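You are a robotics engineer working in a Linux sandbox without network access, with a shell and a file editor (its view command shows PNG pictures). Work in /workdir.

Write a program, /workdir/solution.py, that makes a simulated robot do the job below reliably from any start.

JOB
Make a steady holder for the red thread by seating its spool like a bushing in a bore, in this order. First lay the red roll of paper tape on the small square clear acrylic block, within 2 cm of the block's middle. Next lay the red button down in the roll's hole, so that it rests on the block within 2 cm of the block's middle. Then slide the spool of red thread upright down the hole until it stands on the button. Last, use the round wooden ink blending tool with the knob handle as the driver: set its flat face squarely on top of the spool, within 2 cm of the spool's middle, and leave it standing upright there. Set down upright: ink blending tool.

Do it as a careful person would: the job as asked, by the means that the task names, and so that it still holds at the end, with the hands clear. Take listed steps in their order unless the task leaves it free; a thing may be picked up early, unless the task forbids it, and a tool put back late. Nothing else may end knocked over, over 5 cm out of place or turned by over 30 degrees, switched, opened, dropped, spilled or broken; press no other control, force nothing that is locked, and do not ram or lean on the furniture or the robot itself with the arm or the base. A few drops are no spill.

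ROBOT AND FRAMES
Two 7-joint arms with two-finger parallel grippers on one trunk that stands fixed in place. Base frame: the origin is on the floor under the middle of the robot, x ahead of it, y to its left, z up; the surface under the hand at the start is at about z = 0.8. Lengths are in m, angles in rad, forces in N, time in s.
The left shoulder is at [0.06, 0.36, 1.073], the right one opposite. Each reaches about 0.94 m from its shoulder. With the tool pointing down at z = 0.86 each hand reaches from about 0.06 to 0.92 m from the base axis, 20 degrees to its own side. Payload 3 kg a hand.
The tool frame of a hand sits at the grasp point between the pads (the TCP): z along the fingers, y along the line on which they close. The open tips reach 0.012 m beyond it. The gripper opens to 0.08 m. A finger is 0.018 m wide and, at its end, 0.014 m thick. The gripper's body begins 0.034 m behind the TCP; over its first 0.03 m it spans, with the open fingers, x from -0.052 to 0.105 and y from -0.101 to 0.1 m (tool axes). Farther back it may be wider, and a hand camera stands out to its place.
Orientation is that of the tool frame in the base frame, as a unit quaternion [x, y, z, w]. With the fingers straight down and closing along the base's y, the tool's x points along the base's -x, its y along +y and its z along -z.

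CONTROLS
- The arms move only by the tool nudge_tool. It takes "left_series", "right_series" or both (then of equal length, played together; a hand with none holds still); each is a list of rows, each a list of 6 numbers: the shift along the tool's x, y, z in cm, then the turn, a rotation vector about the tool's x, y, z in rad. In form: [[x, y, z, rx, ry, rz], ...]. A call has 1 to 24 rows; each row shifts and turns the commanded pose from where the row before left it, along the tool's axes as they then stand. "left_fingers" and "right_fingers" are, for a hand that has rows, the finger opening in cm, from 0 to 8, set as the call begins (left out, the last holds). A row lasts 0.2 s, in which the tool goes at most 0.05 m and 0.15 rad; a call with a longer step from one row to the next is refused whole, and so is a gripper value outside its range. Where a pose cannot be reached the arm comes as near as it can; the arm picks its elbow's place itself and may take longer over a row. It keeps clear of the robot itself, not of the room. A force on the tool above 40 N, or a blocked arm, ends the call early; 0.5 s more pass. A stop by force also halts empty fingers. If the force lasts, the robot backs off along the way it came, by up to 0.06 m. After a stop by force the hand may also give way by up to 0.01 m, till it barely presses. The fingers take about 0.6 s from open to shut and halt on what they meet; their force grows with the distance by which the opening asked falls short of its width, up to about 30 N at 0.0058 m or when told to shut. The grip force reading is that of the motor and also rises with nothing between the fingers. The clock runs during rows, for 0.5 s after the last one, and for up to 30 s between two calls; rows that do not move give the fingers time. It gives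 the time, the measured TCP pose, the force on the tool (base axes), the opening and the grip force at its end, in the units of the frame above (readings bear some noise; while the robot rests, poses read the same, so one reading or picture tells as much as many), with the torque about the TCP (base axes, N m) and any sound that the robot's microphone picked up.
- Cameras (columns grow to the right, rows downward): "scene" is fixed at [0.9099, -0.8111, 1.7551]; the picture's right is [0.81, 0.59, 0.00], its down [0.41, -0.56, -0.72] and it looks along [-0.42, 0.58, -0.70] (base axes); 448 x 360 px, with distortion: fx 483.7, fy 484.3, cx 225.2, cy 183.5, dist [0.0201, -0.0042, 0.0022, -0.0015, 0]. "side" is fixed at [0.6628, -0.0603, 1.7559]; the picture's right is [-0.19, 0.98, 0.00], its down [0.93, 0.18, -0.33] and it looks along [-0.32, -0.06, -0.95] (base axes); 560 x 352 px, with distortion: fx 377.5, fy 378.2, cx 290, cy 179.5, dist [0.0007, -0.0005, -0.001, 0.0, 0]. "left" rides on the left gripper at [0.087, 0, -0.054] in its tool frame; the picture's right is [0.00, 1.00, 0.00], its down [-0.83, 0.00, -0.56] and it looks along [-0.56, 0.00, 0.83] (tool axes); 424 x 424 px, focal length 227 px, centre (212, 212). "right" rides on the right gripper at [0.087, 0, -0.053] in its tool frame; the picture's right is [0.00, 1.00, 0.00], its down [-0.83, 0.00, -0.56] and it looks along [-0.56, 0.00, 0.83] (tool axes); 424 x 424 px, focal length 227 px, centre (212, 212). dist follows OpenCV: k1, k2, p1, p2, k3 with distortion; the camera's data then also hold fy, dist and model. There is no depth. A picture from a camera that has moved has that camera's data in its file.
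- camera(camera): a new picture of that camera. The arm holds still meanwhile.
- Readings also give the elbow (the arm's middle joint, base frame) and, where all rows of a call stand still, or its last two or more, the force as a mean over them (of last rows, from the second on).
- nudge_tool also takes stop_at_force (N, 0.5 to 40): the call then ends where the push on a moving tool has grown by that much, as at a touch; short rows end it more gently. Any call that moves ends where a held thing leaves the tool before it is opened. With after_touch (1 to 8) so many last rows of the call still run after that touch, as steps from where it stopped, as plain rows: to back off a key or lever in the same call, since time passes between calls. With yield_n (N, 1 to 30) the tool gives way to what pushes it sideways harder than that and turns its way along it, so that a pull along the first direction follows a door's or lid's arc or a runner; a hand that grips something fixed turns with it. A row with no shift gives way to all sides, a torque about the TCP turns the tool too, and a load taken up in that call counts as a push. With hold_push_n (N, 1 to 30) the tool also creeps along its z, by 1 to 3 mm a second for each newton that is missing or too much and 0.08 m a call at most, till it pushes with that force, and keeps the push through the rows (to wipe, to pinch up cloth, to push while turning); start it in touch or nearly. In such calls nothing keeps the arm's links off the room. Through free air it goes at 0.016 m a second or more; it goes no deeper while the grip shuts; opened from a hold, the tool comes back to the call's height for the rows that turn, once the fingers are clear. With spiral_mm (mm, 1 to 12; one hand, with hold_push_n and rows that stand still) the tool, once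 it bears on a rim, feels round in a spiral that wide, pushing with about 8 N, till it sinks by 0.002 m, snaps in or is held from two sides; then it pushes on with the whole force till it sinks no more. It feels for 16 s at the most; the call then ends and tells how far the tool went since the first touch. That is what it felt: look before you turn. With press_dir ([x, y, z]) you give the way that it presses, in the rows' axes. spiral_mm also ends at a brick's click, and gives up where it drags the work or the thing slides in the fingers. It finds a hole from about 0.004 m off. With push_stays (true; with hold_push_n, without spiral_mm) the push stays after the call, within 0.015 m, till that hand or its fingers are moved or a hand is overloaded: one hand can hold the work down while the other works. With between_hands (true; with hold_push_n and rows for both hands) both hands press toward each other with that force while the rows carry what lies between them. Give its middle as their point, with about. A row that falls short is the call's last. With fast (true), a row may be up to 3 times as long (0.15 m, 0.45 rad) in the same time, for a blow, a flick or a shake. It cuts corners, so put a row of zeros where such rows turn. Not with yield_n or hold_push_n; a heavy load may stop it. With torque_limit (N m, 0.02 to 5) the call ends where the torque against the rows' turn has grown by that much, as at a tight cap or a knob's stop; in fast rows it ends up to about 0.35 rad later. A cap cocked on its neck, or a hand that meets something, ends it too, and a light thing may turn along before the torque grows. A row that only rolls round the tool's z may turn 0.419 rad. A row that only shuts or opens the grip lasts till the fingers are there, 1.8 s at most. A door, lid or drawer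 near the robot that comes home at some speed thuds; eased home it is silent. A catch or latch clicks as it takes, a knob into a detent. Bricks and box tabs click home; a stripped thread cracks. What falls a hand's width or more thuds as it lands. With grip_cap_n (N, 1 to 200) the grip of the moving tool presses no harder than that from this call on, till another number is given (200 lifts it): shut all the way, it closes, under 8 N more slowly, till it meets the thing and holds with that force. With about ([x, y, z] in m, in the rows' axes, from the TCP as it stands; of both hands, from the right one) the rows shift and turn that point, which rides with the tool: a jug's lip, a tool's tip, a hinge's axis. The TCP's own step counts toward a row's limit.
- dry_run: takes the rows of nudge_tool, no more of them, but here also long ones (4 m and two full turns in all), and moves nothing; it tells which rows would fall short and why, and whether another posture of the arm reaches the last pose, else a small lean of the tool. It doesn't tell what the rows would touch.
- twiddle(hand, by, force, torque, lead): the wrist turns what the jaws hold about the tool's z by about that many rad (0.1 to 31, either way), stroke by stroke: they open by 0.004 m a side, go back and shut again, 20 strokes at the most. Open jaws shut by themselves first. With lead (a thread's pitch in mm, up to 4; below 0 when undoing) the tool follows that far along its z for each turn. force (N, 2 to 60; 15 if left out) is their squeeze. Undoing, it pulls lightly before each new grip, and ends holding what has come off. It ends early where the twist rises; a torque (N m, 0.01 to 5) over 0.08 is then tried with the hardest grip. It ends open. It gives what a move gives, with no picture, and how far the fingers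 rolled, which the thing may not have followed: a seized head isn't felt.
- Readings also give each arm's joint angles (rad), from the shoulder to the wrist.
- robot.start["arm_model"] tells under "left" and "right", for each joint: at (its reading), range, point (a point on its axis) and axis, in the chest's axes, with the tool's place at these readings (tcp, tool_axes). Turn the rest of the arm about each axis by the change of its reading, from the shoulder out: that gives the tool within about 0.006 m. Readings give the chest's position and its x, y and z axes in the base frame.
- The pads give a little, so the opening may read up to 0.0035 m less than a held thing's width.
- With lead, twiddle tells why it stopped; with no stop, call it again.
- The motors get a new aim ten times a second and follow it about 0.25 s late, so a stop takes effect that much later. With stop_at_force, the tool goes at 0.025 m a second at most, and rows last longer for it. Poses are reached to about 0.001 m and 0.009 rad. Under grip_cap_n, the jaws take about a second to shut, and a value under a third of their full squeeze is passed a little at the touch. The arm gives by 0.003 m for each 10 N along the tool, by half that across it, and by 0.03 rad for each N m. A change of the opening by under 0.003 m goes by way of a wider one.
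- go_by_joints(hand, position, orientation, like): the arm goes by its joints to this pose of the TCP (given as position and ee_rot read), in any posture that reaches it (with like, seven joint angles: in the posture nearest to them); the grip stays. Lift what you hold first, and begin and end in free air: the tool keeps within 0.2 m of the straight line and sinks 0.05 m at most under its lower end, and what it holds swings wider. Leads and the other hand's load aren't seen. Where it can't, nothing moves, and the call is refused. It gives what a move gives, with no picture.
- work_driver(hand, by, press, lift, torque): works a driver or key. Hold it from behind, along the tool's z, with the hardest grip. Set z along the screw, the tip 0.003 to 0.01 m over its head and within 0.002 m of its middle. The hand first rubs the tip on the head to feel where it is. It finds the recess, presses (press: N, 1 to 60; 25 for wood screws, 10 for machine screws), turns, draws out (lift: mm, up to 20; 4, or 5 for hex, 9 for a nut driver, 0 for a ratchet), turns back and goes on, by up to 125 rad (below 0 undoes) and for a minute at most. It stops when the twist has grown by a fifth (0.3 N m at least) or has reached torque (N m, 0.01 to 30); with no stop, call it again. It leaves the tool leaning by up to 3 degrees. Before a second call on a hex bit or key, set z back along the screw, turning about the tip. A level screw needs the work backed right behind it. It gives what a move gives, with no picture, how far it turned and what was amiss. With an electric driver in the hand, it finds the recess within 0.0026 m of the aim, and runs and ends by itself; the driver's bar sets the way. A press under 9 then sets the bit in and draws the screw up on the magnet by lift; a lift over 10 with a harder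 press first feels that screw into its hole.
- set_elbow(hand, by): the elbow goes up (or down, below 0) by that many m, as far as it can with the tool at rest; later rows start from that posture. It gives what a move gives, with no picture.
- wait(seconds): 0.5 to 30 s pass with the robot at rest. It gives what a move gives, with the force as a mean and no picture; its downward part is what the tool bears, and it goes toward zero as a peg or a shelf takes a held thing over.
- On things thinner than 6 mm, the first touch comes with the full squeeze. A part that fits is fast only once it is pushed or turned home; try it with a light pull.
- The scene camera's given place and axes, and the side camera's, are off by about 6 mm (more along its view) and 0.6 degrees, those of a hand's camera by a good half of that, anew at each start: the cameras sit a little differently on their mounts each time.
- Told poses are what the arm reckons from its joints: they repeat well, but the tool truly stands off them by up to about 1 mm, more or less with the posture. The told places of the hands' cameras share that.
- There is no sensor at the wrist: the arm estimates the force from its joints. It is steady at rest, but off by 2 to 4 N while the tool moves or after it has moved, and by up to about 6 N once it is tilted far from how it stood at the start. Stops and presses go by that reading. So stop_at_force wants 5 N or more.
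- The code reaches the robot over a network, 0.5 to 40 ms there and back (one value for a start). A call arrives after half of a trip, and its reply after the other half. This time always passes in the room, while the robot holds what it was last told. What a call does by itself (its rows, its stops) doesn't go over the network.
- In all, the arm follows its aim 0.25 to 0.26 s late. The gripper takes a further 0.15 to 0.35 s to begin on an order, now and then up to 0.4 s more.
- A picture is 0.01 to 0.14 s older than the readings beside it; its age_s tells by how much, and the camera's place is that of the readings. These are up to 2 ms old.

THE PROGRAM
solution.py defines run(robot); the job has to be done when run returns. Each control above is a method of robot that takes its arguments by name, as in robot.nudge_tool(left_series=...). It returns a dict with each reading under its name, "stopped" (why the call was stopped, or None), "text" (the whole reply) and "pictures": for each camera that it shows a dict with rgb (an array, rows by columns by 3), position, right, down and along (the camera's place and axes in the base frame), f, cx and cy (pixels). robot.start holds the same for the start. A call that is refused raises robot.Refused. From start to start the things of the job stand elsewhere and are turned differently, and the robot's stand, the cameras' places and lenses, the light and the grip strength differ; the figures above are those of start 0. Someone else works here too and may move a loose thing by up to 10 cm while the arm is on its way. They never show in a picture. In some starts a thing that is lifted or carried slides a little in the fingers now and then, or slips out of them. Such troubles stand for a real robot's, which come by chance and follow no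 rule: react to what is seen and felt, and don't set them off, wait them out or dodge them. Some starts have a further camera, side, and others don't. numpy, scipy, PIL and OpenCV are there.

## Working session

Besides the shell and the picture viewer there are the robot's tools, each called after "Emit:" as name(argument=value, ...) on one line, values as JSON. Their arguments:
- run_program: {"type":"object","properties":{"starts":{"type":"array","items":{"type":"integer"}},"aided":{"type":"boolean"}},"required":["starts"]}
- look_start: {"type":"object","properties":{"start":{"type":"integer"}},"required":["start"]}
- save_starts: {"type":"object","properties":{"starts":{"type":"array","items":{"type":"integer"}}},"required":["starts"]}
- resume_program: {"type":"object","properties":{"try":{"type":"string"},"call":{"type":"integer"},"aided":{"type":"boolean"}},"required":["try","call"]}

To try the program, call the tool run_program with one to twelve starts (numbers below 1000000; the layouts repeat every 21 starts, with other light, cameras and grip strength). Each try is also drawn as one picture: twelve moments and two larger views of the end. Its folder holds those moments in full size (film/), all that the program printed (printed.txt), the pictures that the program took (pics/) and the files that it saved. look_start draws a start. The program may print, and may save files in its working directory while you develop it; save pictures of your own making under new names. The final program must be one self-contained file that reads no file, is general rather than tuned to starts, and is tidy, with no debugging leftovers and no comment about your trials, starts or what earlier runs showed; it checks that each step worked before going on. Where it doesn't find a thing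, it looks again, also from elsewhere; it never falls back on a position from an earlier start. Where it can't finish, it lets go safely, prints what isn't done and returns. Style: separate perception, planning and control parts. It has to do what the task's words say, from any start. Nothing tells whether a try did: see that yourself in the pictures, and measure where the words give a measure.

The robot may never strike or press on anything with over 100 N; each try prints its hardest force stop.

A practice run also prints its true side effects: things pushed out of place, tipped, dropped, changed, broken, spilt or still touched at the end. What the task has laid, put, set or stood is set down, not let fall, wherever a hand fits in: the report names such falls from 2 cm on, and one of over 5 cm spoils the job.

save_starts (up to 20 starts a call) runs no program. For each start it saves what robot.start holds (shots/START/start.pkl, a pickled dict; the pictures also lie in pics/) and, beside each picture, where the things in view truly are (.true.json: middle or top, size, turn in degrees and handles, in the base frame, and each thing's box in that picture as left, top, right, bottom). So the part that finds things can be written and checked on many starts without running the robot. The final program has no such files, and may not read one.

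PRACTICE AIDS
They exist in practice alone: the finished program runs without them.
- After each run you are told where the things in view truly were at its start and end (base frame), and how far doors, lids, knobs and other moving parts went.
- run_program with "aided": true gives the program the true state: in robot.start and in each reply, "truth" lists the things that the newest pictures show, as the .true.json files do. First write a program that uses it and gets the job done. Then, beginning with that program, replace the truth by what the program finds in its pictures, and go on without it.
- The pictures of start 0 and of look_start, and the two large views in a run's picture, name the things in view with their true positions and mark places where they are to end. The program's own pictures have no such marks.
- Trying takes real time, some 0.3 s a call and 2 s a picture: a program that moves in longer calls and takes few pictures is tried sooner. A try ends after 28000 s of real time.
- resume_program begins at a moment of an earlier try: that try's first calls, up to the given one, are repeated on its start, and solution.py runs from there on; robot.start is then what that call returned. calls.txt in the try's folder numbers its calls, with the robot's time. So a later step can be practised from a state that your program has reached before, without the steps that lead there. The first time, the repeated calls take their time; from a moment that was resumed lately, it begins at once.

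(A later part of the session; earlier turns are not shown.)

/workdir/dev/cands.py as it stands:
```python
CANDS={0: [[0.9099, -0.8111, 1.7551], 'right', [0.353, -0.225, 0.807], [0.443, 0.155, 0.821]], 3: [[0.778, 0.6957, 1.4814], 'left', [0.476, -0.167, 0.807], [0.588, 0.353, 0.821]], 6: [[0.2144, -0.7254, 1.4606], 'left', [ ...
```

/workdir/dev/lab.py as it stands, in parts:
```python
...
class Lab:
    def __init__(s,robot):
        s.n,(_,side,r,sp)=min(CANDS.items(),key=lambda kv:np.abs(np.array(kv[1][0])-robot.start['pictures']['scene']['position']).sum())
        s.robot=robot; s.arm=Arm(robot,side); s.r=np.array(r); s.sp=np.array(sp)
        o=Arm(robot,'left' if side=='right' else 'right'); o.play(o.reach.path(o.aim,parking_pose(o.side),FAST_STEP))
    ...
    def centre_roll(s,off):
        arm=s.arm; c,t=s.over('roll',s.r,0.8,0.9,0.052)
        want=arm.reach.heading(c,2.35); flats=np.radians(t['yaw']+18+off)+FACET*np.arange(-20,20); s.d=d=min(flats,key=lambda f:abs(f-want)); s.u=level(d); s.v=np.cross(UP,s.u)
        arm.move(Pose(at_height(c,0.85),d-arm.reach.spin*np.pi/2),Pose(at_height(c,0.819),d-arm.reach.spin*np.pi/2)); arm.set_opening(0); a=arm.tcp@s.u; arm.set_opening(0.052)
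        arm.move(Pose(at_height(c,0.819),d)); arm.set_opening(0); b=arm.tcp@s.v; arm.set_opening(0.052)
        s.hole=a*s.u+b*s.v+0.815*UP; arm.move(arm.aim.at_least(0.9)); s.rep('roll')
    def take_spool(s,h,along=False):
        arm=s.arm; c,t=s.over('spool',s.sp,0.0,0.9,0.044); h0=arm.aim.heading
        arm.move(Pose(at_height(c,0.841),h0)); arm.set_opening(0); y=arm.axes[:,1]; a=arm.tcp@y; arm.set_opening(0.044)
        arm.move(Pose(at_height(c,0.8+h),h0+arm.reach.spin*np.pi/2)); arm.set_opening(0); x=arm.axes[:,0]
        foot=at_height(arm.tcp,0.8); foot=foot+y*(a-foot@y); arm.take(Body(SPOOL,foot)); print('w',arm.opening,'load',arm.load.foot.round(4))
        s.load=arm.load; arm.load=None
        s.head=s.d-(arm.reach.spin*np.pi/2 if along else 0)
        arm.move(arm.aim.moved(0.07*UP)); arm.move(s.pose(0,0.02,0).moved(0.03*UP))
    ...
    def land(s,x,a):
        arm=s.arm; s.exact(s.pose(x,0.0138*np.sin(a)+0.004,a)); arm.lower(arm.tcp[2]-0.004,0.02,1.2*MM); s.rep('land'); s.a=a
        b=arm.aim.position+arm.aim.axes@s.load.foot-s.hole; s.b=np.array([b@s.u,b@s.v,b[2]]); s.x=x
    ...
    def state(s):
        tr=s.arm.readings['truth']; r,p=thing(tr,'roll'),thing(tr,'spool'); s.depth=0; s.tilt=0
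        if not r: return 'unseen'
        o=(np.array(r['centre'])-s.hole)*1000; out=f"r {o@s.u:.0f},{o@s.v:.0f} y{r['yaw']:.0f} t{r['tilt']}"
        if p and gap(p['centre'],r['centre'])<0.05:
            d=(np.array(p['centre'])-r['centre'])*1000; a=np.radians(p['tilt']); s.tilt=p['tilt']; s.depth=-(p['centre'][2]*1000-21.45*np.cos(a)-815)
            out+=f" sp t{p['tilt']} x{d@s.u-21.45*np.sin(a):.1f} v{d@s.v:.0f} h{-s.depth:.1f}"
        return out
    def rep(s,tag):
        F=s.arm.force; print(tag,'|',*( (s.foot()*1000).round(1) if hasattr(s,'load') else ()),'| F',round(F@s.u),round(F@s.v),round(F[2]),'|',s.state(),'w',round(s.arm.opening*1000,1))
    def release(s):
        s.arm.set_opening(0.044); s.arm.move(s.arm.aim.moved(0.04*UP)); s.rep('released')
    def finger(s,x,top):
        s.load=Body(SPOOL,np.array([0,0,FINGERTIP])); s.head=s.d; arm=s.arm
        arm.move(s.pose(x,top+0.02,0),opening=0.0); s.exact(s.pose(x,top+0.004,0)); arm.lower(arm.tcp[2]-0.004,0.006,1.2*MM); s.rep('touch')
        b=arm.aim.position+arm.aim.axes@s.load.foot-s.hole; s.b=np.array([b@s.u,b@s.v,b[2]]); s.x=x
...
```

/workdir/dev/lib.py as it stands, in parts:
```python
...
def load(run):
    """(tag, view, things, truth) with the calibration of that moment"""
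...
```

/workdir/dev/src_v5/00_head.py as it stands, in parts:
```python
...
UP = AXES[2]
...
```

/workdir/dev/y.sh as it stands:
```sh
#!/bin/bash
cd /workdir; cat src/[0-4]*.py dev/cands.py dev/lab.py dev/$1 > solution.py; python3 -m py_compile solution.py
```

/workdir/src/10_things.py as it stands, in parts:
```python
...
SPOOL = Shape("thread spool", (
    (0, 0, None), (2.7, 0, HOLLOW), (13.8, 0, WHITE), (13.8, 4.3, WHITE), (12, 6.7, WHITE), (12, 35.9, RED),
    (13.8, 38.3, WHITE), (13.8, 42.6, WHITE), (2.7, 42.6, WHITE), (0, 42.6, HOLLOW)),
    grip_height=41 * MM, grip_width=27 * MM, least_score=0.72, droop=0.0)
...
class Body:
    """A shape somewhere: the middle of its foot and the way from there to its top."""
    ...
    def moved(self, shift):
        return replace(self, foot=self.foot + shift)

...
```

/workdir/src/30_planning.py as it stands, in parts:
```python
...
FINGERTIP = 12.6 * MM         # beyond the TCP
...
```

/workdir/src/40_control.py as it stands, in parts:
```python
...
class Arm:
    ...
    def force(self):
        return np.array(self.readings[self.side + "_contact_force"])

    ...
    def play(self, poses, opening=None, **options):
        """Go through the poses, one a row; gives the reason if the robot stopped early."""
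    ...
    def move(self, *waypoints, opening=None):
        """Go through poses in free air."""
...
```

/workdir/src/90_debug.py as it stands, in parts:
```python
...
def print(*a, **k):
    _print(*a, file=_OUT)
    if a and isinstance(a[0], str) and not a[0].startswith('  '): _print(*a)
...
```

Emit:
run_program(starts=[9,11,14,17,19,21,24,30], aided=true)

```text
start 9: the program crashed; ended at 8 s after 3 calls; force stops 1, the hardest at 40 N; side effects: washi red is still touched; picture: runs/065_start9/film.png
truly, at the start (base frame, m): red paper tape roll middle [0.386, -0.15, 0.807], turned 68.0 degrees; small acrylic block middle [0.612, -0.108, 0.809], turned -75.0 degrees; button middle [0.475, -0.349, 0.802], turned -122.0 degrees; thread spool middle [0.399, 0.083, 0.821], turned 161.0 degrees; ink blending tool middle [0.316, 0.11, 0.832], turned -61.0 degrees; large acrylic block middle [0.555, 0.175, 0.806], turned -82.0 degrees; white background card middle [0.57, 0.3, 0.8], turned -94.0 degrees; cream note card middle [0.655, 0.175, 0.8], turned -87.0 degrees; button middle [0.455, -0.3, 0.802], turned -90.0 degrees; noel stamp middle [0.735, 0.27, 0.813], turned -100.0 degrees; blue ink pad lid middle [0.755, 0.175, 0.812], turned -95.0 degrees; blue ink pad middle [0.755, 0.175, 0.807], turned -95.0 degrees; teal sparkle pen middle [0.527, -0.465, 0.806], turned 92.0 degrees; fine-tip glue bottle middle [0.455, -0.5, 0.812], turned -90.0 degrees; glue nozzle middle [0.495, -0.5, 0.812], turned -90.0 degrees; small silver snowflake middle [0.669, -0.067, 0.804], turned -67.0 degrees
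truly, at the end (base frame, m): red paper tape roll middle [0.345, -0.11, 0.807], turned 71.0 degrees; small acrylic block middle [0.612, -0.108, 0.809], turned -75.0 degrees; button middle [0.475, -0.349, 0.802], turned -122.0 degrees; thread spool middle [0.399, 0.083, 0.821], turned 161.0 degrees; ink blending tool middle [0.316, 0.11, 0.832], turned -61.0 degrees; button middle [0.455, -0.3, 0.802], turned -90.0 degrees; medium silver snowflake middle [0.627, -0.098, 0.804], turned -88.0 degrees; white card panel middle [0.668, -0.105, 0.804], turned -129.0 degrees; grid paper pad middle [0.674, -0.111, 0.802], turned -90.0 degrees; small silver snowflake middle [0.669, -0.067, 0.804], turned -67.0 degrees; large silver snowflake middle [0.684, -0.134, 0.804], turned -33.0 degrees; teal sparkle pen middle [0.527, -0.465, 0.806], turned 92.0 degrees; fine-tip glue bottle middle [0.455, -0.5, 0.812], turned -90.0 degrees; glue nozzle middle [0.495, -0.5, 0.812], turned -90.0 degrees; large acrylic block middle [0.555, 0.175, 0.806], turned -82.0 degrees; art brush middle [0.515, 0.52, 0.805], turned -88.0 degrees
(0, 6, 0.3, 1)
Traceback (most recent call last):
  File "solution.py", line 1421, in run
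    print(a); drag(L,*a)
              ~~~~^^^^^^
  File "solution.py", line 1399, in drag
    L.centre_roll(off); L.take_spool(0.041); a=R(a0); L.land(-0.0006,a); L.release()
    ~~~~~~~~~~~~~^^^^^
  File "solution.py", line 1317, in centre_roll
    arm.move(Pose(at_height(c,0.85),d-arm.reach.spin*np.pi/2),Pose(at_height(c,0.819),d-arm.reach.spin*np.pi/2)); arm.set_opening(0); a=arm.tcp@s.u; arm.set_opening(0.052)
    ~~~~~~~~^^^^^^^^^^^^^^^^^^^^^^^^^^^^^^^^^^^^^^^^^^^^^^^^^^^^^^^^^^^^^^^^^^^^^^^^^^^^^^^^^^^^^^^^^^^^^^^^^^^^
  File "solution.py", line 1191, in move
    raise Trouble(f"the {self.side} arm was stopped ({stopped})")
<run_path>.Trouble: the right arm was stopped (stopped in row 5 (right hand): the force on the tool passed its limit at 40 N (the readings are from after the stop); the commanded pose is now the measured one)

start 11: the program ran to its end; ended at 68 s after 42 calls; force stops 0; side effects: spool red tipped; picture: runs/065_start11/film.png
truly, at the start (base frame, m): red paper tape roll middle [0.453, -0.152, 0.807], turned 178.0 degrees; small acrylic block middle [0.662, -0.008, 0.809], turned -75.0 degrees; button middle [0.529, -0.237, 0.802], turned 15.0 degrees; thread spool middle [0.47, 0.342, 0.821], turned -110.0 degrees; ink blending tool middle [0.499, 0.271, 0.832], turned -133.0 degrees; wax picker middle [0.685, -0.347, 0.804], turned -3.0 degrees; button middle [0.505, -0.2, 0.802], turned -90.0 degrees; silver sparkle pen middle [0.614, -0.368, 0.806], turned 95.0 degrees; gold sparkle pen middle [0.651, -0.372, 0.806], turned 98.0 degrees; teal sparkle pen middle [0.577, -0.364, 0.806], turned 92.0 degrees; aqua snowflake middle [0.832, -0.178, 0.817], turned -77.0 degrees; large silver snowflake middle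 [0.734, -0.034, 0.804], turned -33.0 degrees; scratched cutting plate middle [0.851, -0.157, 0.814], turned -96.0 degrees; glue nozzle middle [0.545, -0.4, 0.812], turned -90.0 degrees; frosted base plate middle [0.852, -0.162, 0.807], turned -97.0 degrees; silver pen cap middle [0.619, -0.424, 0.806], turned 95.0 degrees
truly, at the end (base frame, m): red paper tape roll middle [0.453, -0.153, 0.807], turned 178.0 degrees; small acrylic block middle [0.662, -0.008, 0.809], turned -75.0 degrees; button middle [0.529, -0.237, 0.802], turned 15.0 degrees; thread spool middle [0.431, -0.146, 0.823], turned 8.0 degrees; ink blending tool middle [0.499, 0.271, 0.832], turned -133.0 degrees; button middle [0.505, -0.2, 0.802], turned -90.0 degrees; teal sparkle pen middle [0.577, -0.364, 0.806], turned 92.0 degrees; fine-tip glue bottle middle [0.505, -0.4, 0.812], turned -90.0 degrees; silver sparkle pen middle [0.614, -0.368, 0.806], turned 95.0 degrees; glue nozzle middle [0.545, -0.4, 0.812], turned -90.0 degrees; medium silver snowflake middle [0.677, 0.003, 0.804], turned -88.0 degrees; gold sparkle pen middle [0.651, -0.372, 0.806], turned 98.0 degrees; teal pen cap middle [0.579, -0.42, 0.806], turned 92.0 degrees; white card panel middle [0.718, -0.005, 0.804], turned -129.0 degrees; wax picker middle [0.685, -0.347, 0.804], turned -3.0 degrees; large silver snowflake middle [0.734, -0.034, 0.804], turned -33.0 degrees
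truly, parts that move: die press crank turns from 0 (shut) to 1440 (open) degrees: 0 at the start, 0 to 0 on the way, 0 at the end; star punch button slides from 0 (shut) to 8 (open) mm: -0 at the start, -0 to -0 on the way, -0 at the end
(0, 10, 0.3, 0)
roll | | F -1 1 0 | r 0,-0 y178 t0 w 51.9
w 0.0267 load [0.0002 0.0002 0.0406]
land | -0.8 0.2 0.9 | F -1 1 2 | r 0,-0 y178 t0 sp t10 x-0.6 v0 h0.9 w 26.7
released | -0.2 0.6 41.0 | F 0 1 0 | r 0,-0 y178 t0 sp t4 x-0.6 v0 h-0.4 w 43.6
touch | -12.5 -0.0 43.1 | F 0 2 2 | r 0,-0 y178 t0 sp t4 x-0.6 v0 h-0.4 w 0.0
drag | -10.2 0.2 43.5 | F -1 1 4 | r 0,-0 y178 t0 sp t7 x-0.7 v1 h-0.3 w 0.0
drag | -8.5 0.3 43.9 | F -1 1 5 | r 1,-0 y178 t0 sp t9 x-2.4 v0 h-0.2 w 0.0
drag | -6.9 0.2 44.2 | F -2 1 5 | r 1,-0 y178 t0 sp t11 x-1.9 v-0 h-0.1 w 0.0
drag | -4.4 0.8 44.9 | F -2 1 8 | r 1,-0 y178 t0 sp t14 x-1.1 v0 h0.2 w 0.0
drag | -2.5 1.6 44.6 | F -1 2 10 | r 1,-0 y178 t0 sp t17 x-2.2 v0 h0.5 w 0.0
drag | -0.3 0.3 43.7 | F 0 0 8 | r 1,-0 y178 t0 sp t20 x-2.3 v1 h-0.2 w 0.0
drag | 1.4 0.2 43.6 | F 0 -1 10 | r 1,-0 y178 t0 sp t22 x-2.7 v-0 h-0.9 w 0.0
drag | 4.1 0.3 43.2 | F 0 -1 10 | r 1,-0 y178 t0 sp t26 x-2.1 v1 h-0.3 w 0.0
drag | 5.6 0.8 42.9 | F 1 -2 12 | r 1,-0 y178 t0 sp t28 x-2.8 v1 h0.1 w 0.0
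drag | 8.0 0.9 42.4 | F 1 -1 12 | r 1,1 y178 t0 sp t32 x-2.8 v-0 h-0.2 w 0.0
drag | 10.4 1.1 41.8 | F 2 0 12 | r 1,1 y178 t0 sp t35 x-2.8 v0 h-0.6 w 0.0
drag | 12.6 1.3 40.8 | F 1 0 10 | r 1,1 y178 t0 sp t39 x-2.7 v-0 h0.3 w 0.0
up | 12.5 -0.5 65.3 | F -1 2 2 | r -0,0 y178 t0 sp t104 x2.3 v1 h13.2 w 0.0

start 14: the program ran to its end; ended at 69 s after 45 calls; force stops 0; side effects: none; picture: runs/065_start14/film.png
truly, at the start (base frame, m): red paper tape roll middle [0.37, -0.2, 0.807], turned -168.0 degrees; small acrylic block middle [0.612, -0.008, 0.809], turned -75.0 degrees; button middle [0.462, -0.336, 0.802], turned 15.0 degrees; thread spool middle [0.496, 0.062, 0.821], turned 2.0 degrees; ink blending tool middle [0.383, 0.068, 0.832], turned -7.0 degrees; small silver snowflake middle [0.669, 0.033, 0.804], turned -67.0 degrees; medium silver snowflake middle [0.627, 0.003, 0.804], turned -88.0 degrees; white card panel middle [0.668, -0.005, 0.804], turned -129.0 degrees; large acrylic block middle [0.555, 0.275, 0.806], turned -82.0 degrees; grid paper pad middle [0.674, -0.011, 0.802], turned -90.0 degrees; cream note card middle [0.655, 0.275, 0.8], turned -87.0 degrees; large silver snowflake middle [0.684, -0.034, 0.804], turned -33.0 degrees; blue ink pad lid middle [0.755, 0.275, 0.812], turned -95.0 degrees; blue ink pad middle [0.755, 0.275, 0.807], turned -95.0 degrees; fine-tip glue bottle middle [0.455, -0.4, 0.812], turned -90.0 degrees; glue nozzle middle [0.495, -0.4, 0.812], turned -90.0 degrees
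truly, at the end (base frame, m): red paper tape roll middle [0.347, -0.197, 0.807], turned -168.0 degrees; small acrylic block middle [0.612, -0.008, 0.809], turned -75.0 degrees; button middle [0.462, -0.336, 0.802], turned 15.0 degrees; thread spool middle [0.347, -0.197, 0.836], turned 39.0 degrees; ink blending tool middle [0.383, 0.068, 0.832], turned -7.0 degrees; button middle [0.455, -0.2, 0.802], turned -90.0 degrees; fine-tip glue bottle middle [0.455, -0.4, 0.812], turned -90.0 degrees; teal sparkle pen middle [0.527, -0.364, 0.806], turned 92.0 degrees; glue nozzle middle [0.495, -0.4, 0.812], turned -90.0 degrees; silver sparkle pen middle [0.564, -0.368, 0.806], turned 95.0 degrees; teal pen cap middle [0.529, -0.42, 0.806], turned 92.0 degrees; gold sparkle pen middle [0.601, -0.372, 0.806], turned 98.0 degrees; silver pen cap middle [0.569, -0.424, 0.806], turned 95.0 degrees; wax picker middle [0.635, -0.347, 0.804], turned -3.0 degrees; medium silver snowflake middle [0.627, 0.003, 0.804], turned -88.0 degrees; gold pen cap middle [0.608, -0.427, 0.806], turned 98.0 degrees
(0, 6, 0.5, 0)
roll | | F 0 0 0 | r -0,-0 y-168 t0 w 52.0
w 0.0268 load [-0.0002 -0.      0.0411]
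land | -0.5 -0.2 1.0 | F -1 1 1 | r -0,-0 y-168 t0 sp t6 x-1.2 v0 h-0.3 w 26.5
released | -0.7 0.1 41.3 | F -1 2 -1 | r -0,-0 y-168 t0 sp t3 x-1.1 v0 h-0.4 w 44.5
touch | -13.7 0.1 42.5 | F -2 1 -1 | r -0,-0 y-168 t0 sp t2 x-0.7 v0 h-0.4 w 0.0
drag | -11.6 0.2 42.2 | F -3 2 1 | r 1,0 y-168 t0 sp t3 x-1.1 v0 h-0.4 w 0.0
drag | -9.8 -0.0 42.2 | F -3 2 4 | r 2,-1 y-168 t0 sp t2 x-0.7 v0 h-0.4 w 0.0
drag | -8.3 -0.8 42.1 | F -5 2 6 | r 4,-2 y-168 t0 sp t2 x-0.7 v0 h-0.4 w 0.0
drag | -7.0 -0.7 42.1 | F -6 2 9 | r 5,-1 y-168 t0 sp t2 x-0.7 v0 h-0.4 w 0.0
drag | -5.4 -1.0 42.0 | F -7 1 12 | r 6,-1 y-168 t0 sp t2 x-0.7 v0 h-0.4 w 0.0
drag | -4.0 -0.6 42.0 | F -8 1 13 | r 8,-1 y-168 t0 sp t2 x-0.7 v0 h-0.4 w 0.0
drag | -2.5 -1.0 42.1 | F -8 2 16 | r 9,-1 y-168 t0 sp t2 x-0.7 v0 h-0.4 w 0.0
drag | -1.0 -1.3 42.2 | F -8 2 19 | r 11,-2 y-168 t0 sp t2 x-0.7 v0 h-0.4 w 0.0
drag | -0.2 -1.3 42.0 | F -11 1 22 | r 11,-2 y-168 t1 sp t3 x-1.1 v0 h-0.4 w 0.0
drag | 1.5 -1.8 42.2 | F -11 2 23 | r 13,-2 y-168 t1 sp t3 x-1.0 v-1 h-0.4 w 0.0
drag | 3.3 -1.8 42.0 | F -10 3 24 | r 15,-2 y-168 t0 sp t2 x-0.7 v0 h-0.4 w 0.0
drag | 4.1 -2.0 42.2 | F -13 4 28 | r 15,-2 y-168 t1 sp t2 x0.2 v0 h-0.4 w 0.0
up | 11.4 -0.3 60.0 | F -1 1 0 | r 23,-1 y-168 t0 sp t2 x-0.7 v0 h-0.4 w 0.0

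start 17: the program ran to its end; ended at 63 s after 40 calls; force stops 0; side effects: spool red tipped; picture: runs/065_start17/film.png
truly, at the start (base frame, m): red paper tape roll middle [0.462, -0.198, 0.807], turned 77.0 degrees; small acrylic block middle [0.612, -0.058, 0.809], turned -75.0 degrees; button middle [0.282, -0.089, 0.802], turned 174.0 degrees; thread spool middle [0.353, 0.146, 0.821], turned 20.0 degrees; ink blending tool middle [0.426, 0.223, 0.832], turned 118.0 degrees; large acrylic block middle [0.555, 0.225, 0.806], turned -82.0 degrees; white background card middle [0.57, 0.35, 0.8], turned -94.0 degrees; cream note card middle [0.655, 0.225, 0.8], turned -87.0 degrees; button middle [0.455, -0.25, 0.802], turned -90.0 degrees; medium silver snowflake middle [0.627, -0.048, 0.804], turned -88.0 degrees; large silver snowflake middle [0.684, -0.084, 0.804], turned -33.0 degrees; white card panel middle [0.668, -0.055, 0.804], turned -129.0 degrees; grid paper pad middle [0.674, -0.061, 0.802], turned -90.0 degrees; noel stamp middle [0.735, 0.32, 0.813], turned -100.0 degrees; small silver snowflake middle [0.669, -0.017, 0.804], turned -67.0 degrees; blue ink pad lid middle [0.755, 0.225, 0.812], turned -95.0 degrees
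truly, at the end (base frame, m): red paper tape roll middle [0.461, -0.198, 0.807], turned 77.0 degrees; small acrylic block middle [0.612, -0.058, 0.809], turned -75.0 degrees; button middle [0.282, -0.089, 0.802], turned 174.0 degrees; thread spool middle [0.45, -0.195, 0.831], turned 40.0 degrees; ink blending tool middle [0.426, 0.223, 0.832], turned 118.0 degrees; button middle [0.455, -0.25, 0.802], turned -90.0 degrees; teal sparkle pen middle [0.527, -0.415, 0.806], turned 92.0 degrees; medium silver snowflake middle [0.627, -0.048, 0.804], turned -88.0 degrees; silver sparkle pen middle [0.564, -0.418, 0.806], turned 95.0 degrees; fine-tip glue bottle middle [0.455, -0.45, 0.812], turned -90.0 degrees; glue nozzle middle [0.495, -0.45, 0.812], turned -90.0 degrees; gold sparkle pen middle [0.601, -0.422, 0.806], turned 98.0 degrees; large silver snowflake middle [0.684, -0.084, 0.804], turned -33.0 degrees; white card panel middle [0.668, -0.055, 0.804], turned -129.0 degrees; grid paper pad middle [0.674, -0.061, 0.802], turned -90.0 degrees; wax picker middle [0.635, -0.397, 0.804], turned -3.0 degrees
(0, 10, 0.5, 0)
roll | | F 0 3 -2 | r 0,0 y77 t0 w 52.0
w 0.0267 load [ 0.0001 -0.      0.0411]
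land | -0.2 -0.0 1.6 | F 2 0 0 | r 1,0 y77 t0 sp t10 x-0.6 v-0 h0.9 w 26.7
released | -0.5 0.2 41.4 | F 1 0 -1 | r 1,0 y77 t0 sp t7 x-1.4 v-1 h-0.3 w 43.7
touch | -10.0 -0.3 43.4 | F 2 1 0 | r 1,0 y77 t0 sp t7 x-1.4 v-1 h-0.3 w 0.0
drag | -8.7 -0.2 43.5 | F 1 0 2 | r 1,0 y77 t0 sp t9 x-1.2 v-1 h-0.2 w 0.0
drag | -6.8 -0.4 43.6 | F 0 1 4 | r 1,0 y77 t0 sp t11 x-0.9 v-0 h-0.1 w 0.0
drag | -5.7 -0.5 43.9 | F -1 0 7 | r 1,0 y77 t0 sp t13 x-1.5 v-1 h0.1 w 0.0
drag | -4.2 -1.4 43.7 | F 0 1 11 | r 2,1 y77 t0 sp t15 x-2.2 v-1 h0.3 w 0.0
drag | -2.5 -1.2 44.1 | F -1 -1 13 | r 2,1 y77 t0 sp t16 x-1.6 v-1 h0.4 w 0.0
drag | 0.2 -1.9 44.0 | F 1 -1 17 | r 2,1 y77 t0 sp t20 x-1.8 v-2 h-0.2 w 0.0
drag | 2.5 -1.4 43.6 | F 3 2 20 | r 2,1 y77 t0 sp t23 x-1.9 v-2 h0.3 w 0.0
drag | 5.8 -0.5 42.2 | F 5 3 19 | r 2,1 y77 t0 sp t27 x-2.2 v-1 h-1.1 w 0.0
drag | 7.4 -0.7 42.0 | F 7 3 22 | r 2,1 y77 t0 sp t30 x-2.3 v-1 h-0.6 w 0.0
drag | 10.6 -0.9 41.0 | F 8 3 22 | r 1,0 y77 t0 sp t35 x-1.9 v-1 h-0.6 w 0.0
drag | 12.8 -1.0 39.8 | F 10 3 24 | r 1,0 y77 t0 sp t39 x-3.1 v-1 h-0.7 w 0.0
up | 13.2 -0.2 62.0 | F 1 1 -3 | r 1,0 y77 t0 sp t41 x-2.7 v-0 h-0.2 w 0.0

start 19: the program ran to its end; ended at 57 s after 31 calls; force stops 0; side effects: spool red tipped; picture: runs/065_start19/film.png
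truly, at the start (base frame, m): red paper tape roll middle [0.397, -0.197, 0.807], turned -78.0 degrees; small acrylic block middle [0.662, -0.058, 0.809], turned -75.0 degrees; button middle [0.515, -0.376, 0.802], turned -1.0 degrees; thread spool middle [0.545, 0.051, 0.821], turned -8.0 degrees; ink blending tool middle [0.333, -0.061, 0.832], turned 94.0 degrees; glue nozzle middle [0.545, -0.45, 0.812], turned -90.0 degrees; fine-tip glue bottle middle [0.505, -0.45, 0.812], turned -90.0 degrees; teal sparkle pen middle [0.577, -0.414, 0.806], turned 92.0 degrees; silver sparkle pen middle [0.614, -0.418, 0.806], turned 95.0 degrees; teal pen cap middle [0.579, -0.47, 0.806], turned 92.0 degrees; gold sparkle pen middle [0.651, -0.422, 0.806], turned 98.0 degrees; silver pen cap middle [0.619, -0.474, 0.806], turned 95.0 degrees; gold pen cap middle [0.658, -0.477, 0.806], turned 98.0 degrees; wax picker middle [0.685, -0.397, 0.804], turned -3.0 degrees; button middle [0.505, -0.25, 0.802], turned -90.0 degrees; medium snowflake die middle [0.595, -0.575, 0.8], turned -90.0 degrees
truly, at the end (base frame, m): red paper tape roll middle [0.403, -0.202, 0.807], turned -82.0 degrees; small acrylic block middle [0.662, -0.058, 0.809], turned -75.0 degrees; button middle [0.515, -0.376, 0.802], turned -1.0 degrees; thread spool middle [0.388, -0.195, 0.826], turned 38.0 degrees; ink blending tool middle [0.333, -0.061, 0.832], turned 94.0 degrees; button middle [0.505, -0.25, 0.802], turned -90.0 degrees; fine-tip glue bottle middle [0.505, -0.45, 0.812], turned -90.0 degrees; teal sparkle pen middle [0.577, -0.414, 0.806], turned 92.0 degrees; glue nozzle middle [0.545, -0.45, 0.812], turned -90.0 degrees; silver sparkle pen middle [0.614, -0.418, 0.806],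 turned 95.0 degrees; medium silver snowflake middle [0.677, -0.047, 0.804], turned -88.0 degrees; teal pen cap middle [0.579, -0.47, 0.806], turned 92.0 degrees; gold sparkle pen middle [0.651, -0.422, 0.806], turned 98.0 degrees; white card panel middle [0.718, -0.055, 0.804], turned -129.0 degrees; wax picker middle [0.685, -0.397, 0.804], turned -3.0 degrees; grid paper pad middle [0.724, -0.061, 0.802], turned -90.0 degrees
(0, 10, 0.5, 1)
roll | | F 1 -3 -1 | r -0,0 y-78 t0 w 52.2
w 0.027 load [-0.0002  0.      0.0409]
land | -0.7 -0.2 -0.6 | F 3 -1 -2 | r 1,-0 y-81 t0 sp t9 x-1.1 v-0 h-0.2 w 27.0
released | -0.3 0.4 39.8 | F 2 -1 -2 | r 1,-0 y-81 t0 sp t16 x-1.4 v-0 h-0.6 w 43.9
touch | -2.7 -0.3 43.9 | F 3 -2 -1 | r 1,-0 y-81 t0 sp t16 x-1.4 v-0 h-0.6 w 0.0
drag | 9.0 -0.9 42.2 | F 2 -2 13 | r 1,-0 y-81 t0 sp t32 x-2.4 v-0 h-0.2 w 0.0
drag | 21.5 0.8 32.0 | F 1 -2 0 | r -7,3 y-82 t1 sp t64 x-3.6 v-1 h1.6 w 0.0
up | 21.4 0.3 61.6 | F 1 -1 -1 | r -8,2 y-82 t0 sp t64 x-2.7 v-0 h1.6 w 0.0

start 21: the program ran to its end; ended at 68 s after 45 calls; force stops 0; side effects: spool red tipped; spool red on the floor; picture: runs/065_start21/film.png
truly, at the start (base frame, m): red paper tape roll middle [0.353, -0.225, 0.807], turned -166.0 degrees; small acrylic block middle [0.662, -0.058, 0.809], turned -75.0 degrees; button middle [0.532, -0.38, 0.802], turned 92.0 degrees; thread spool middle [0.443, 0.155, 0.821], turned 37.0 degrees; ink blending tool middle [0.366, 0.137, 0.832], turned 111.0 degrees; button middle [0.505, -0.25, 0.802], turned -90.0 degrees; large acrylic block middle [0.605, 0.225, 0.806], turned -82.0 degrees; teal sparkle pen middle [0.577, -0.415, 0.806], turned 92.0 degrees; silver sparkle pen middle [0.614, -0.418,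 0.806], turned 95.0 degrees; white background card middle [0.62, 0.35, 0.8], turned -94.0 degrees; gold sparkle pen middle [0.651, -0.422, 0.806], turned 98.0 degrees; glue nozzle middle [0.545, -0.45, 0.812], turned -90.0 degrees; fine-tip glue bottle middle [0.505, -0.45, 0.812], turned -90.0 degrees; wax picker middle [0.685, -0.397, 0.804], turned -3.0 degrees; cream note card middle [0.705, 0.225, 0.8], turned -87.0 degrees; teal pen cap middle [0.579, -0.47, 0.806], turned 92.0 degrees
truly, at the end (base frame, m): red paper tape roll middle [0.353, -0.221, 0.807], turned -164.0 degrees; small acrylic block middle [0.662, -0.058, 0.809], turned -75.0 degrees; button middle [0.532, -0.38, 0.802], turned 92.0 degrees; thread spool middle [0.343, -0.22, 0.832], turned 60.0 degrees; ink blending tool middle [0.366, 0.137, 0.832], turned 111.0 degrees; button middle [0.505, -0.25, 0.802], turned -90.0 degrees; fine-tip glue bottle middle [0.505, -0.45, 0.812], turned -90.0 degrees; teal sparkle pen middle [0.577, -0.415, 0.806], turned 92.0 degrees; glue nozzle middle [0.545, -0.45, 0.812], turned -90.0 degrees; silver sparkle pen middle [0.614, -0.418, 0.806], turned 95.0 degrees; teal pen cap middle [0.579, -0.47, 0.806], turned 92.0 degrees; gold sparkle pen middle [0.651, -0.422, 0.806], turned 98.0 degrees; silver pen cap middle [0.619, -0.474, 0.806], turned 95.0 degrees; medium silver snowflake middle [0.677, -0.048, 0.804], turned -88.0 degrees; wax picker middle [0.685, -0.397, 0.804], turned -3.0 degrees; art brush middle [0.565, 0.57, 0.805], turned -88.0 degrees
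(18, 6, 0.3, 0)
roll | | F 2 -1 -1 | r 0,-0 y-166 t0 w 52.4
w 0.0266 load [-0.0001  0.0002  0.0407]
land | -0.8 -0.6 0.0 | F 1 -2 0 | r 0,-0 y-166 t0 sp t6 x-1.9 v-1 h-0.3 w 26.6
released | -0.6 -0.2 39.8 | F 2 0 -1 | r 0,-0 y-166 t0 sp t4 x-1.5 v0 h-0.4 w 43.7
touch | -12.3 -0.7 42.6 | F 1 0 -2 | r 0,-0 y-166 t0 sp t4 x-1.5 v0 h-0.4 w 0.0
drag | -9.9 -0.3 43.2 | F 0 1 2 | r 0,-0 y-166 t0 sp t7 x-1.3 v-1 h-0.3 w 0.0
drag | -8.7 -0.3 43.4 | F -1 1 3 | r 1,-1 y-165 t0 sp t8 x-1.1 v1 h-0.2 w 0.0
drag | -7.1 -0.9 43.7 | F -1 2 5 | r 1,-1 y-165 t1 sp t9 x-0.2 v0 h-0.2 w 0.0
drag | -5.7 -1.0 44.2 | F -2 1 8 | r 2,-1 y-165 t1 sp t10 x-0.9 v1 h-0.1 w 0.0
drag | -4.3 -1.2 44.2 | F -4 1 9 | r 2,-1 y-165 t2 sp t11 x-0.9 v0 h-0.1 w 0.0
drag | -0.6 -0.6 43.8 | F 0 2 13 | r 2,-1 y-165 t1 sp t18 x-2.5 v1 h-0.4 w 0.0
drag | 1.1 -0.7 43.9 | F 1 2 12 | r 2,-2 y-165 t1 sp t20 x-2.3 v1 h-0.2 w 0.0
drag | 3.1 -0.8 43.5 | F 1 3 15 | r 2,-2 y-164 t1 sp t23 x-3.4 v1 h0.3 w 0.0
drag | 5.6 -0.5 43.4 | F 2 4 16 | r 3,-3 y-164 t1 sp t26 x-3.5 v1 h-0.3 w 0.0
drag | 8.4 -0.0 42.7 | F 4 3 16 | r 2,-4 y-164 t1 sp t30 x-2.9 v2 h-0.6 w 0.0
drag | 10.2 -0.3 41.9 | F 4 4 17 | r 2,-4 y-164 t1 sp t33 x-3.0 v2 h0.0 w 0.0
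drag | 13.1 -1.0 40.6 | F 3 1 16 | r 2,-4 y-164 t0 sp t37 x-3.8 v2 h-0.1 w 0.0
up | 12.3 -0.2 65.1 | F 3 -2 -2 | r 2,-4 y-164 t0 sp t38 x-3.6 v3 h0.1 w 0.0

start 24: the program ran to its end; ended at 79 s after 53 calls; force stops 0; side effects: none; picture: runs/065_start24/film.png
truly, at the start (base frame, m): red paper tape roll middle [0.476, -0.167, 0.807], turned -82.0 degrees; small acrylic block middle [0.712, -0.008, 0.809], turned -75.0 degrees; button middle [0.416, -0.197, 0.802], turned 38.0 degrees; thread spool middle [0.588, 0.353, 0.821], turned -23.0 degrees; ink blending tool middle [0.462, 0.05, 0.832], turned -61.0 degrees; teal sparkle pen middle [0.627, -0.364, 0.806], turned 92.0 degrees; button middle [0.555, -0.2, 0.802], turned -90.0 degrees; silver sparkle pen middle [0.664, -0.368, 0.806], turned 95.0 degrees; gold sparkle pen middle [0.701, -0.372, 0.806], turned 98.0 degrees; wax picker middle [0.735, -0.347, 0.804], turned -3.0 degrees; glue nozzle middle [0.595, -0.4, 0.812], turned -90.0 degrees; large acrylic block middle [0.655, 0.275, 0.806], turned -82.0 degrees; fine-tip glue bottle middle [0.555, -0.4, 0.812], turned -90.0 degrees; teal pen cap middle [0.629, -0.42, 0.806], turned 92.0 degrees; silver pen cap middle [0.669, -0.424, 0.806], turned 95.0 degrees; gold pen cap middle [0.708, -0.427, 0.806], turned 98.0 degrees
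truly, at the end (base frame, m): red paper tape roll middle [0.492, -0.227, 0.807], turned -78.0 degrees; small acrylic block middle [0.712, -0.008, 0.809], turned -75.0 degrees; button middle [0.416, -0.197, 0.802], turned 38.0 degrees; thread spool middle [0.476, -0.166, 0.821], turned -105.0 degrees; ink blending tool middle [0.462, 0.05, 0.832], turned -61.0 degrees; button middle [0.555, -0.2, 0.802], turned -90.0 degrees; teal sparkle pen middle [0.627, -0.364, 0.806], turned 92.0 degrees; fine-tip glue bottle middle [0.555, -0.4, 0.812], turned -90.0 degrees; glue nozzle middle [0.595, -0.4, 0.812], turned -90.0 degrees; silver sparkle pen middle [0.664, -0.368, 0.806], turned 95.0 degrees; gold sparkle pen middle [0.701, -0.372, 0.806], turned 98.0 degrees; teal pen cap middle [0.629, -0.42, 0.806], turned 92.0 degrees; medium silver snowflake middle [0.727, 0.003, 0.804], turned -88.0 degrees; wax picker middle [0.735, -0.347, 0.804], turned -3.0 degrees; silver pen cap middle [0.669, -0.424, 0.806], turned 95.0 degrees; white card panel middle [0.768, -0.005, 0.804], turned -129.0 degrees
truly, parts that move: star punch button slides from 0 (shut) to 8 (open) mm: -0 at the start, -0 to -0 on the way, -0 at the end
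(0, 8, 0, 15)
roll | | F 1 -2 -1 | r -8,62 y-78 t0 w 51.9
w 0.0268 load [-0.0009 -0.0001  0.0418]
land | -0.7 0.3 -13.3 | F 3 -1 2 | r -8,62 y-78 t0 w 26.8
released | -0.0 0.1 26.7 | F 1 -1 2 | r -8,62 y-78 t0 w 43.8
touch | -14.4 -0.0 37.1 | F 1 0 -1 | r -8,62 y-78 t0 w 0.0
drag | -13.0 0.5 36.8 | F 1 -1 0 | r -8,62 y-78 t0 w 0.0
drag | -11.0 0.2 36.0 | F 0 0 0 | r -8,62 y-78 t0 w 0.0
drag | -8.6 0.7 36.1 | F -1 0 1 | r -8,62 y-78 t0 w 0.0
drag | -6.5 -0.1 36.0 | F 0 -1 0 | r -8,62 y-78 t0 w 0.0
drag | -4.9 0.6 35.0 | F 1 -2 2 | r -8,62 y-78 t0 w 0.0
drag | -2.9 -0.0 35.1 | F 0 -1 -1 | r -8,62 y-78 t0 w 0.0
drag | -0.5 -0.1 35.0 | F 1 1 -1 | r -8,62 y-78 t0 w 0.0
drag | 1.0 0.3 34.6 | F 2 1 -1 | r -8,62 y-78 t0 w 0.0
drag | 3.3 0.0 34.7 | F 0 1 -2 | r -8,62 y-78 t0 w 0.0
drag | 5.3 0.2 33.8 | F 0 0 0 | r -8,62 y-78 t0 w 0.0
press | 5.6 -0.3 32.6 | F 0 -2 2 | r -8,62 y-78 t0 w 0.0
press | 5.6 -0.2 31.1 | F 2 -1 0 | r -8,62 y-78 t0 w 0.0
press | 5.8 -0.2 28.7 | F 1 -1 0 | r -8,62 y-78 t0 w 0.0
press | 5.2 -0.2 28.2 | F 2 -1 3 | r -8,62 y-78 t0 w 0.0
press | 5.2 -0.1 28.2 | F 2 -1 5 | r -8,62 y-78 t0 w 0.0
press | 5.0 0.3 28.1 | F 2 -3 8 | r -8,62 y-78 t0 w 0.0
press | 4.8 0.8 28.2 | F 1 -3 11 | r -8,62 y-78 t0 w 0.0
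press | 4.8 0.8 28.2 | F 2 -4 14 | r -8,62 y-78 t0 w 0.0
press | 4.8 0.8 28.2 | F 3 -5 17 | r -8,62 y-78 t0 w 0.0
up | 5.6 0.2 49.4 | F 2 -1 1 | r -8,62 y-78 t0 w 0.0

start 30: the program ran to its end; ended at 63 s after 41 calls; force stops 1, the hardest at 41 N; side effects: none; picture: runs/065_start30/film.png
truly, at the start (base frame, m): red paper tape roll middle [0.386, -0.15, 0.807], turned 68.0 degrees; small acrylic block middle [0.612, -0.108, 0.809], turned -75.0 degrees; button middle [0.475, -0.349, 0.802], turned -122.0 degrees; thread spool middle [0.399, 0.083, 0.821], turned 161.0 degrees; ink blending tool middle [0.316, 0.11, 0.832], turned -61.0 degrees; large acrylic block middle [0.555, 0.175, 0.806], turned -82.0 degrees; cream note card middle [0.655, 0.175, 0.8], turned -87.0 degrees; button middle [0.455, -0.3, 0.802], turned -90.0 degrees; white background card middle [0.57, 0.3, 0.8], turned -94.0 degrees; blue ink pad lid middle [0.755, 0.175, 0.812], turned -95.0 degrees; noel stamp middle [0.735, 0.27, 0.813], turned -100.0 degrees; silver sparkle pen middle [0.564, -0.468, 0.806], turned 95.0 degrees; teal sparkle pen middle [0.527, -0.464, 0.806], turned 92.0 degrees; wax picker middle [0.635, -0.447, 0.804], turned -3.0 degrees; blue ink pad middle [0.755, 0.175, 0.807], turned -95.0 degrees; gold sparkle pen middle [0.601, -0.472, 0.806], turned 98.0 degrees
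truly, at the end (base frame, m): red paper tape roll middle [0.384, -0.147, 0.807], turned 68.0 degrees; small acrylic block middle [0.612, -0.108, 0.809], turned -75.0 degrees; button middle [0.475, -0.349, 0.802], turned -122.0 degrees; thread spool middle [0.379, -0.145, 0.835], turned 177.0 degrees; ink blending tool middle [0.316, 0.11, 0.832], turned -61.0 degrees; button middle [0.455, -0.3, 0.802], turned -90.0 degrees; medium silver snowflake middle [0.627, -0.097, 0.804], turned -88.0 degrees; white card panel middle [0.668, -0.105, 0.804], turned -129.0 degrees; grid paper pad middle [0.674, -0.111, 0.802], turned -90.0 degrees; small silver snowflake middle [0.669, -0.067, 0.804], turned -67.0 degrees; large silver snowflake middle [0.684, -0.134, 0.804], turned -33.0 degrees; teal sparkle pen middle [0.527, -0.464, 0.806], turned 92.0 degrees; silver sparkle pen middle [0.564, -0.468, 0.806], turned 95.0 degrees; fine-tip glue bottle middle [0.455, -0.5, 0.812], turned -90.0 degrees; large acrylic block middle [0.555, 0.175, 0.806], turned -82.0 degrees; glue nozzle middle [0.495, -0.5, 0.812], turned -90.0 degrees
(0, 8, 0, 21)
roll | | F 2 -1 0 | r -0,-0 y68 t0 w 52.2
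w 0.0266 load [-0.0006  0.0001  0.0414]
land | -0.7 -0.6 0.3 | F -1 -1 1 | r 1,-0 y68 t0 sp t6 x-0.9 v-1 h0.7 w 26.6
released | 0.1 -0.2 40.2 | F 2 1 -1 | r 2,-1 y68 t0 sp t4 x-1.5 v0 h-0.4 w 43.7
touch | -13.1 -0.6 43.0 | F 1 -1 2 | r 2,-1 y68 t0 sp t3 x-1.1 v0 h-0.4 w 0.0
drag | -11.1 -0.1 43.0 | F -1 0 4 | r 2,-1 y68 t0 sp t4 x-0.6 v0 h-0.4 w 0.0
drag | -9.3 0.0 43.6 | F 0 -2 4 | r 2,-1 y68 t0 sp t6 x-1.3 v0 h-0.3 w 0.0
drag | -7.5 0.2 43.9 | F -2 -1 6 | r 2,-1 y68 t0 sp t8 x-0.8 v-0 h-0.2 w 0.0
drag | -5.6 -0.2 44.2 | F -2 2 6 | r 3,-0 y68 t0 sp t10 x-1.5 v-0 h-0.1 w 0.0
drag | -3.8 -0.1 44.8 | F -2 2 8 | r 3,-0 y68 t0 sp t12 x-1.3 v0 h0.0 w 0.0
drag | -2.5 -0.3 44.7 | F 0 1 11 | r 3,-0 y68 t0 sp t14 x-0.7 v-0 h0.2 w 0.0
drag | 0.8 -0.6 43.7 | F 1 0 9 | r 3,-0 y68 t0 sp t20 x-2.9 v-0 h-0.2 w 0.0
press | 0.8 -0.9 43.6 | F 1 2 12 | r 3,-0 y68 t0 sp t20 x-2.9 v-0 h-0.2 w 0.0
press | 0.5 -1.0 43.6 | F 2 3 20 | r 3,-1 y68 t0 sp t20 x-3.3 v1 h-0.2 w 0.0
press | 0.7 -1.2 43.5 | F 2 5 27 | r 2,-2 y68 t0 sp t20 x-2.0 v0 h-0.2 w 0.0
press | 0.5 -1.6 43.5 | F 3 6 30 | r 2,-2 y68 t1 sp t20 x-2.0 v0 h-0.2 w 0.0
press | -0.6 -2.2 44.1 | F -1 -1 3 | r 2,-2 y68 t0 sp t20 x-2.0 v0 h-0.2 w 5.9
up | -0.1 -2.0 73.5 | F 1 -1 0 | r 2,-2 y68 t0 sp t21 x-2.3 v0 h-0.0 w 0.0
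```

```bash
cd /workdir; python3 - <<'E'
import json
exec(open('dev/cands.py').read())
CANDS[131]=[json.load(open('runs/048_start131/pics/000_scene.json'))['position'],'left',[0.449,-0.205,0.807],[0.467,0.376,0.821]]
open('dev/cands.py','w').write('CANDS='+repr(CANDS)+'\n'); print(list(CANDS))
s=open('dev/lab.py').read()
s=s.replace("F=s.arm.force; print(tag,","F=s.arm.force; log(tag,").replace("print('w',arm.opening","log('w',arm.opening")
s="def log(*a):\n    print(*a,file=open('log.txt','a'))\n"+s
s=s.replace("s.d=d=min(flats,key=lambda f:abs(f-want));","s.d=d=min(flats,key=lambda f:abs(f-want)); log('rel',round(np.degrees(d)-t['yaw'])%360);")
s=s.replace("v{d@s.v:.0f} h{-s.depth:.1f}\"","v{d@s.v:.0f} h{-s.depth:.1f} y{p['yaw']:.0f}\"")
s=s.replace("def finger(s,x,top):\n        s.load=Body(SPOOL,np.array([0,0,FINGERTIP])); s.head=s.d;","def finger(s,x,top,turn=0):\n        s.load=Body(SPOOL,np.array([0,0,FINGERTIP])); s.head=s.d-turn*s.arm.reach.spin;")
open('dev/lab.py','w').write(s)
E
cat > dev/f3.py <<'E'
R=np.radians
def push(L,F,du,dv,tag):
    arm=L.arm; dz=np.clip((F-arm.force[2])/3500,-0.002,0.002)
    st=arm.play([arm.aim.moved(du*L.u+dv*L.v-dz*UP)]); L.rep(tag); return st or L.tilt>38 or L.depth>4.5 or L.tilt==0
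def walk(L,F,aim,soft):
    L.centre_roll(0); L.take_spool(0.041); L.land(-0.0009,R(11)); L.release()
    a=R(L.tilt); x=0.0429*np.sin(a)-0.01375*np.cos(a)-0.001; L.finger(x-0.006,0.0429*np.cos(a)+0.01375*np.sin(a),np.pi/2); arm=L.arm
    for k in range(10):
        if L.tilt>=aim-1: break
        push(L,4,min(0.003,0.00075*(aim-L.tilt)),0,'drag')
    seq=[(10,0)]*2+[(F,0)]*2+[(F,0.0016)]*5+[(F,-0.002)]*8+[(F,0.002)]*4
    for f,dv in seq:
        if push(L,f,np.clip(0.0004*(aim-L.tilt),-0.001,0.001),dv,f'F{f}'): break
    arm.move(arm.aim.moved(0.03*UP)); L.rep('up'); print(L.state())
def run(robot):
    L=Lab(robot)
    a={131:(14,25,0),3:(14,25,0),11:(14,25,0),13:(22,25,0),14:(22,20,0),17:(14,30,0),19:(22,30,0),21:(28,23,0),30:(10,27,0),10:(20,27,0)}[L.n]
    print(a); walk(L,*a)
E
dev/y.sh f3.py
```

```text
[0, 3, 6, 9, 10, 11, 12, 13, 14, 17, 18, 19, 21, 24, 27, 30, 31, 32, 33, 34, 35, 38, 39, 131]
```

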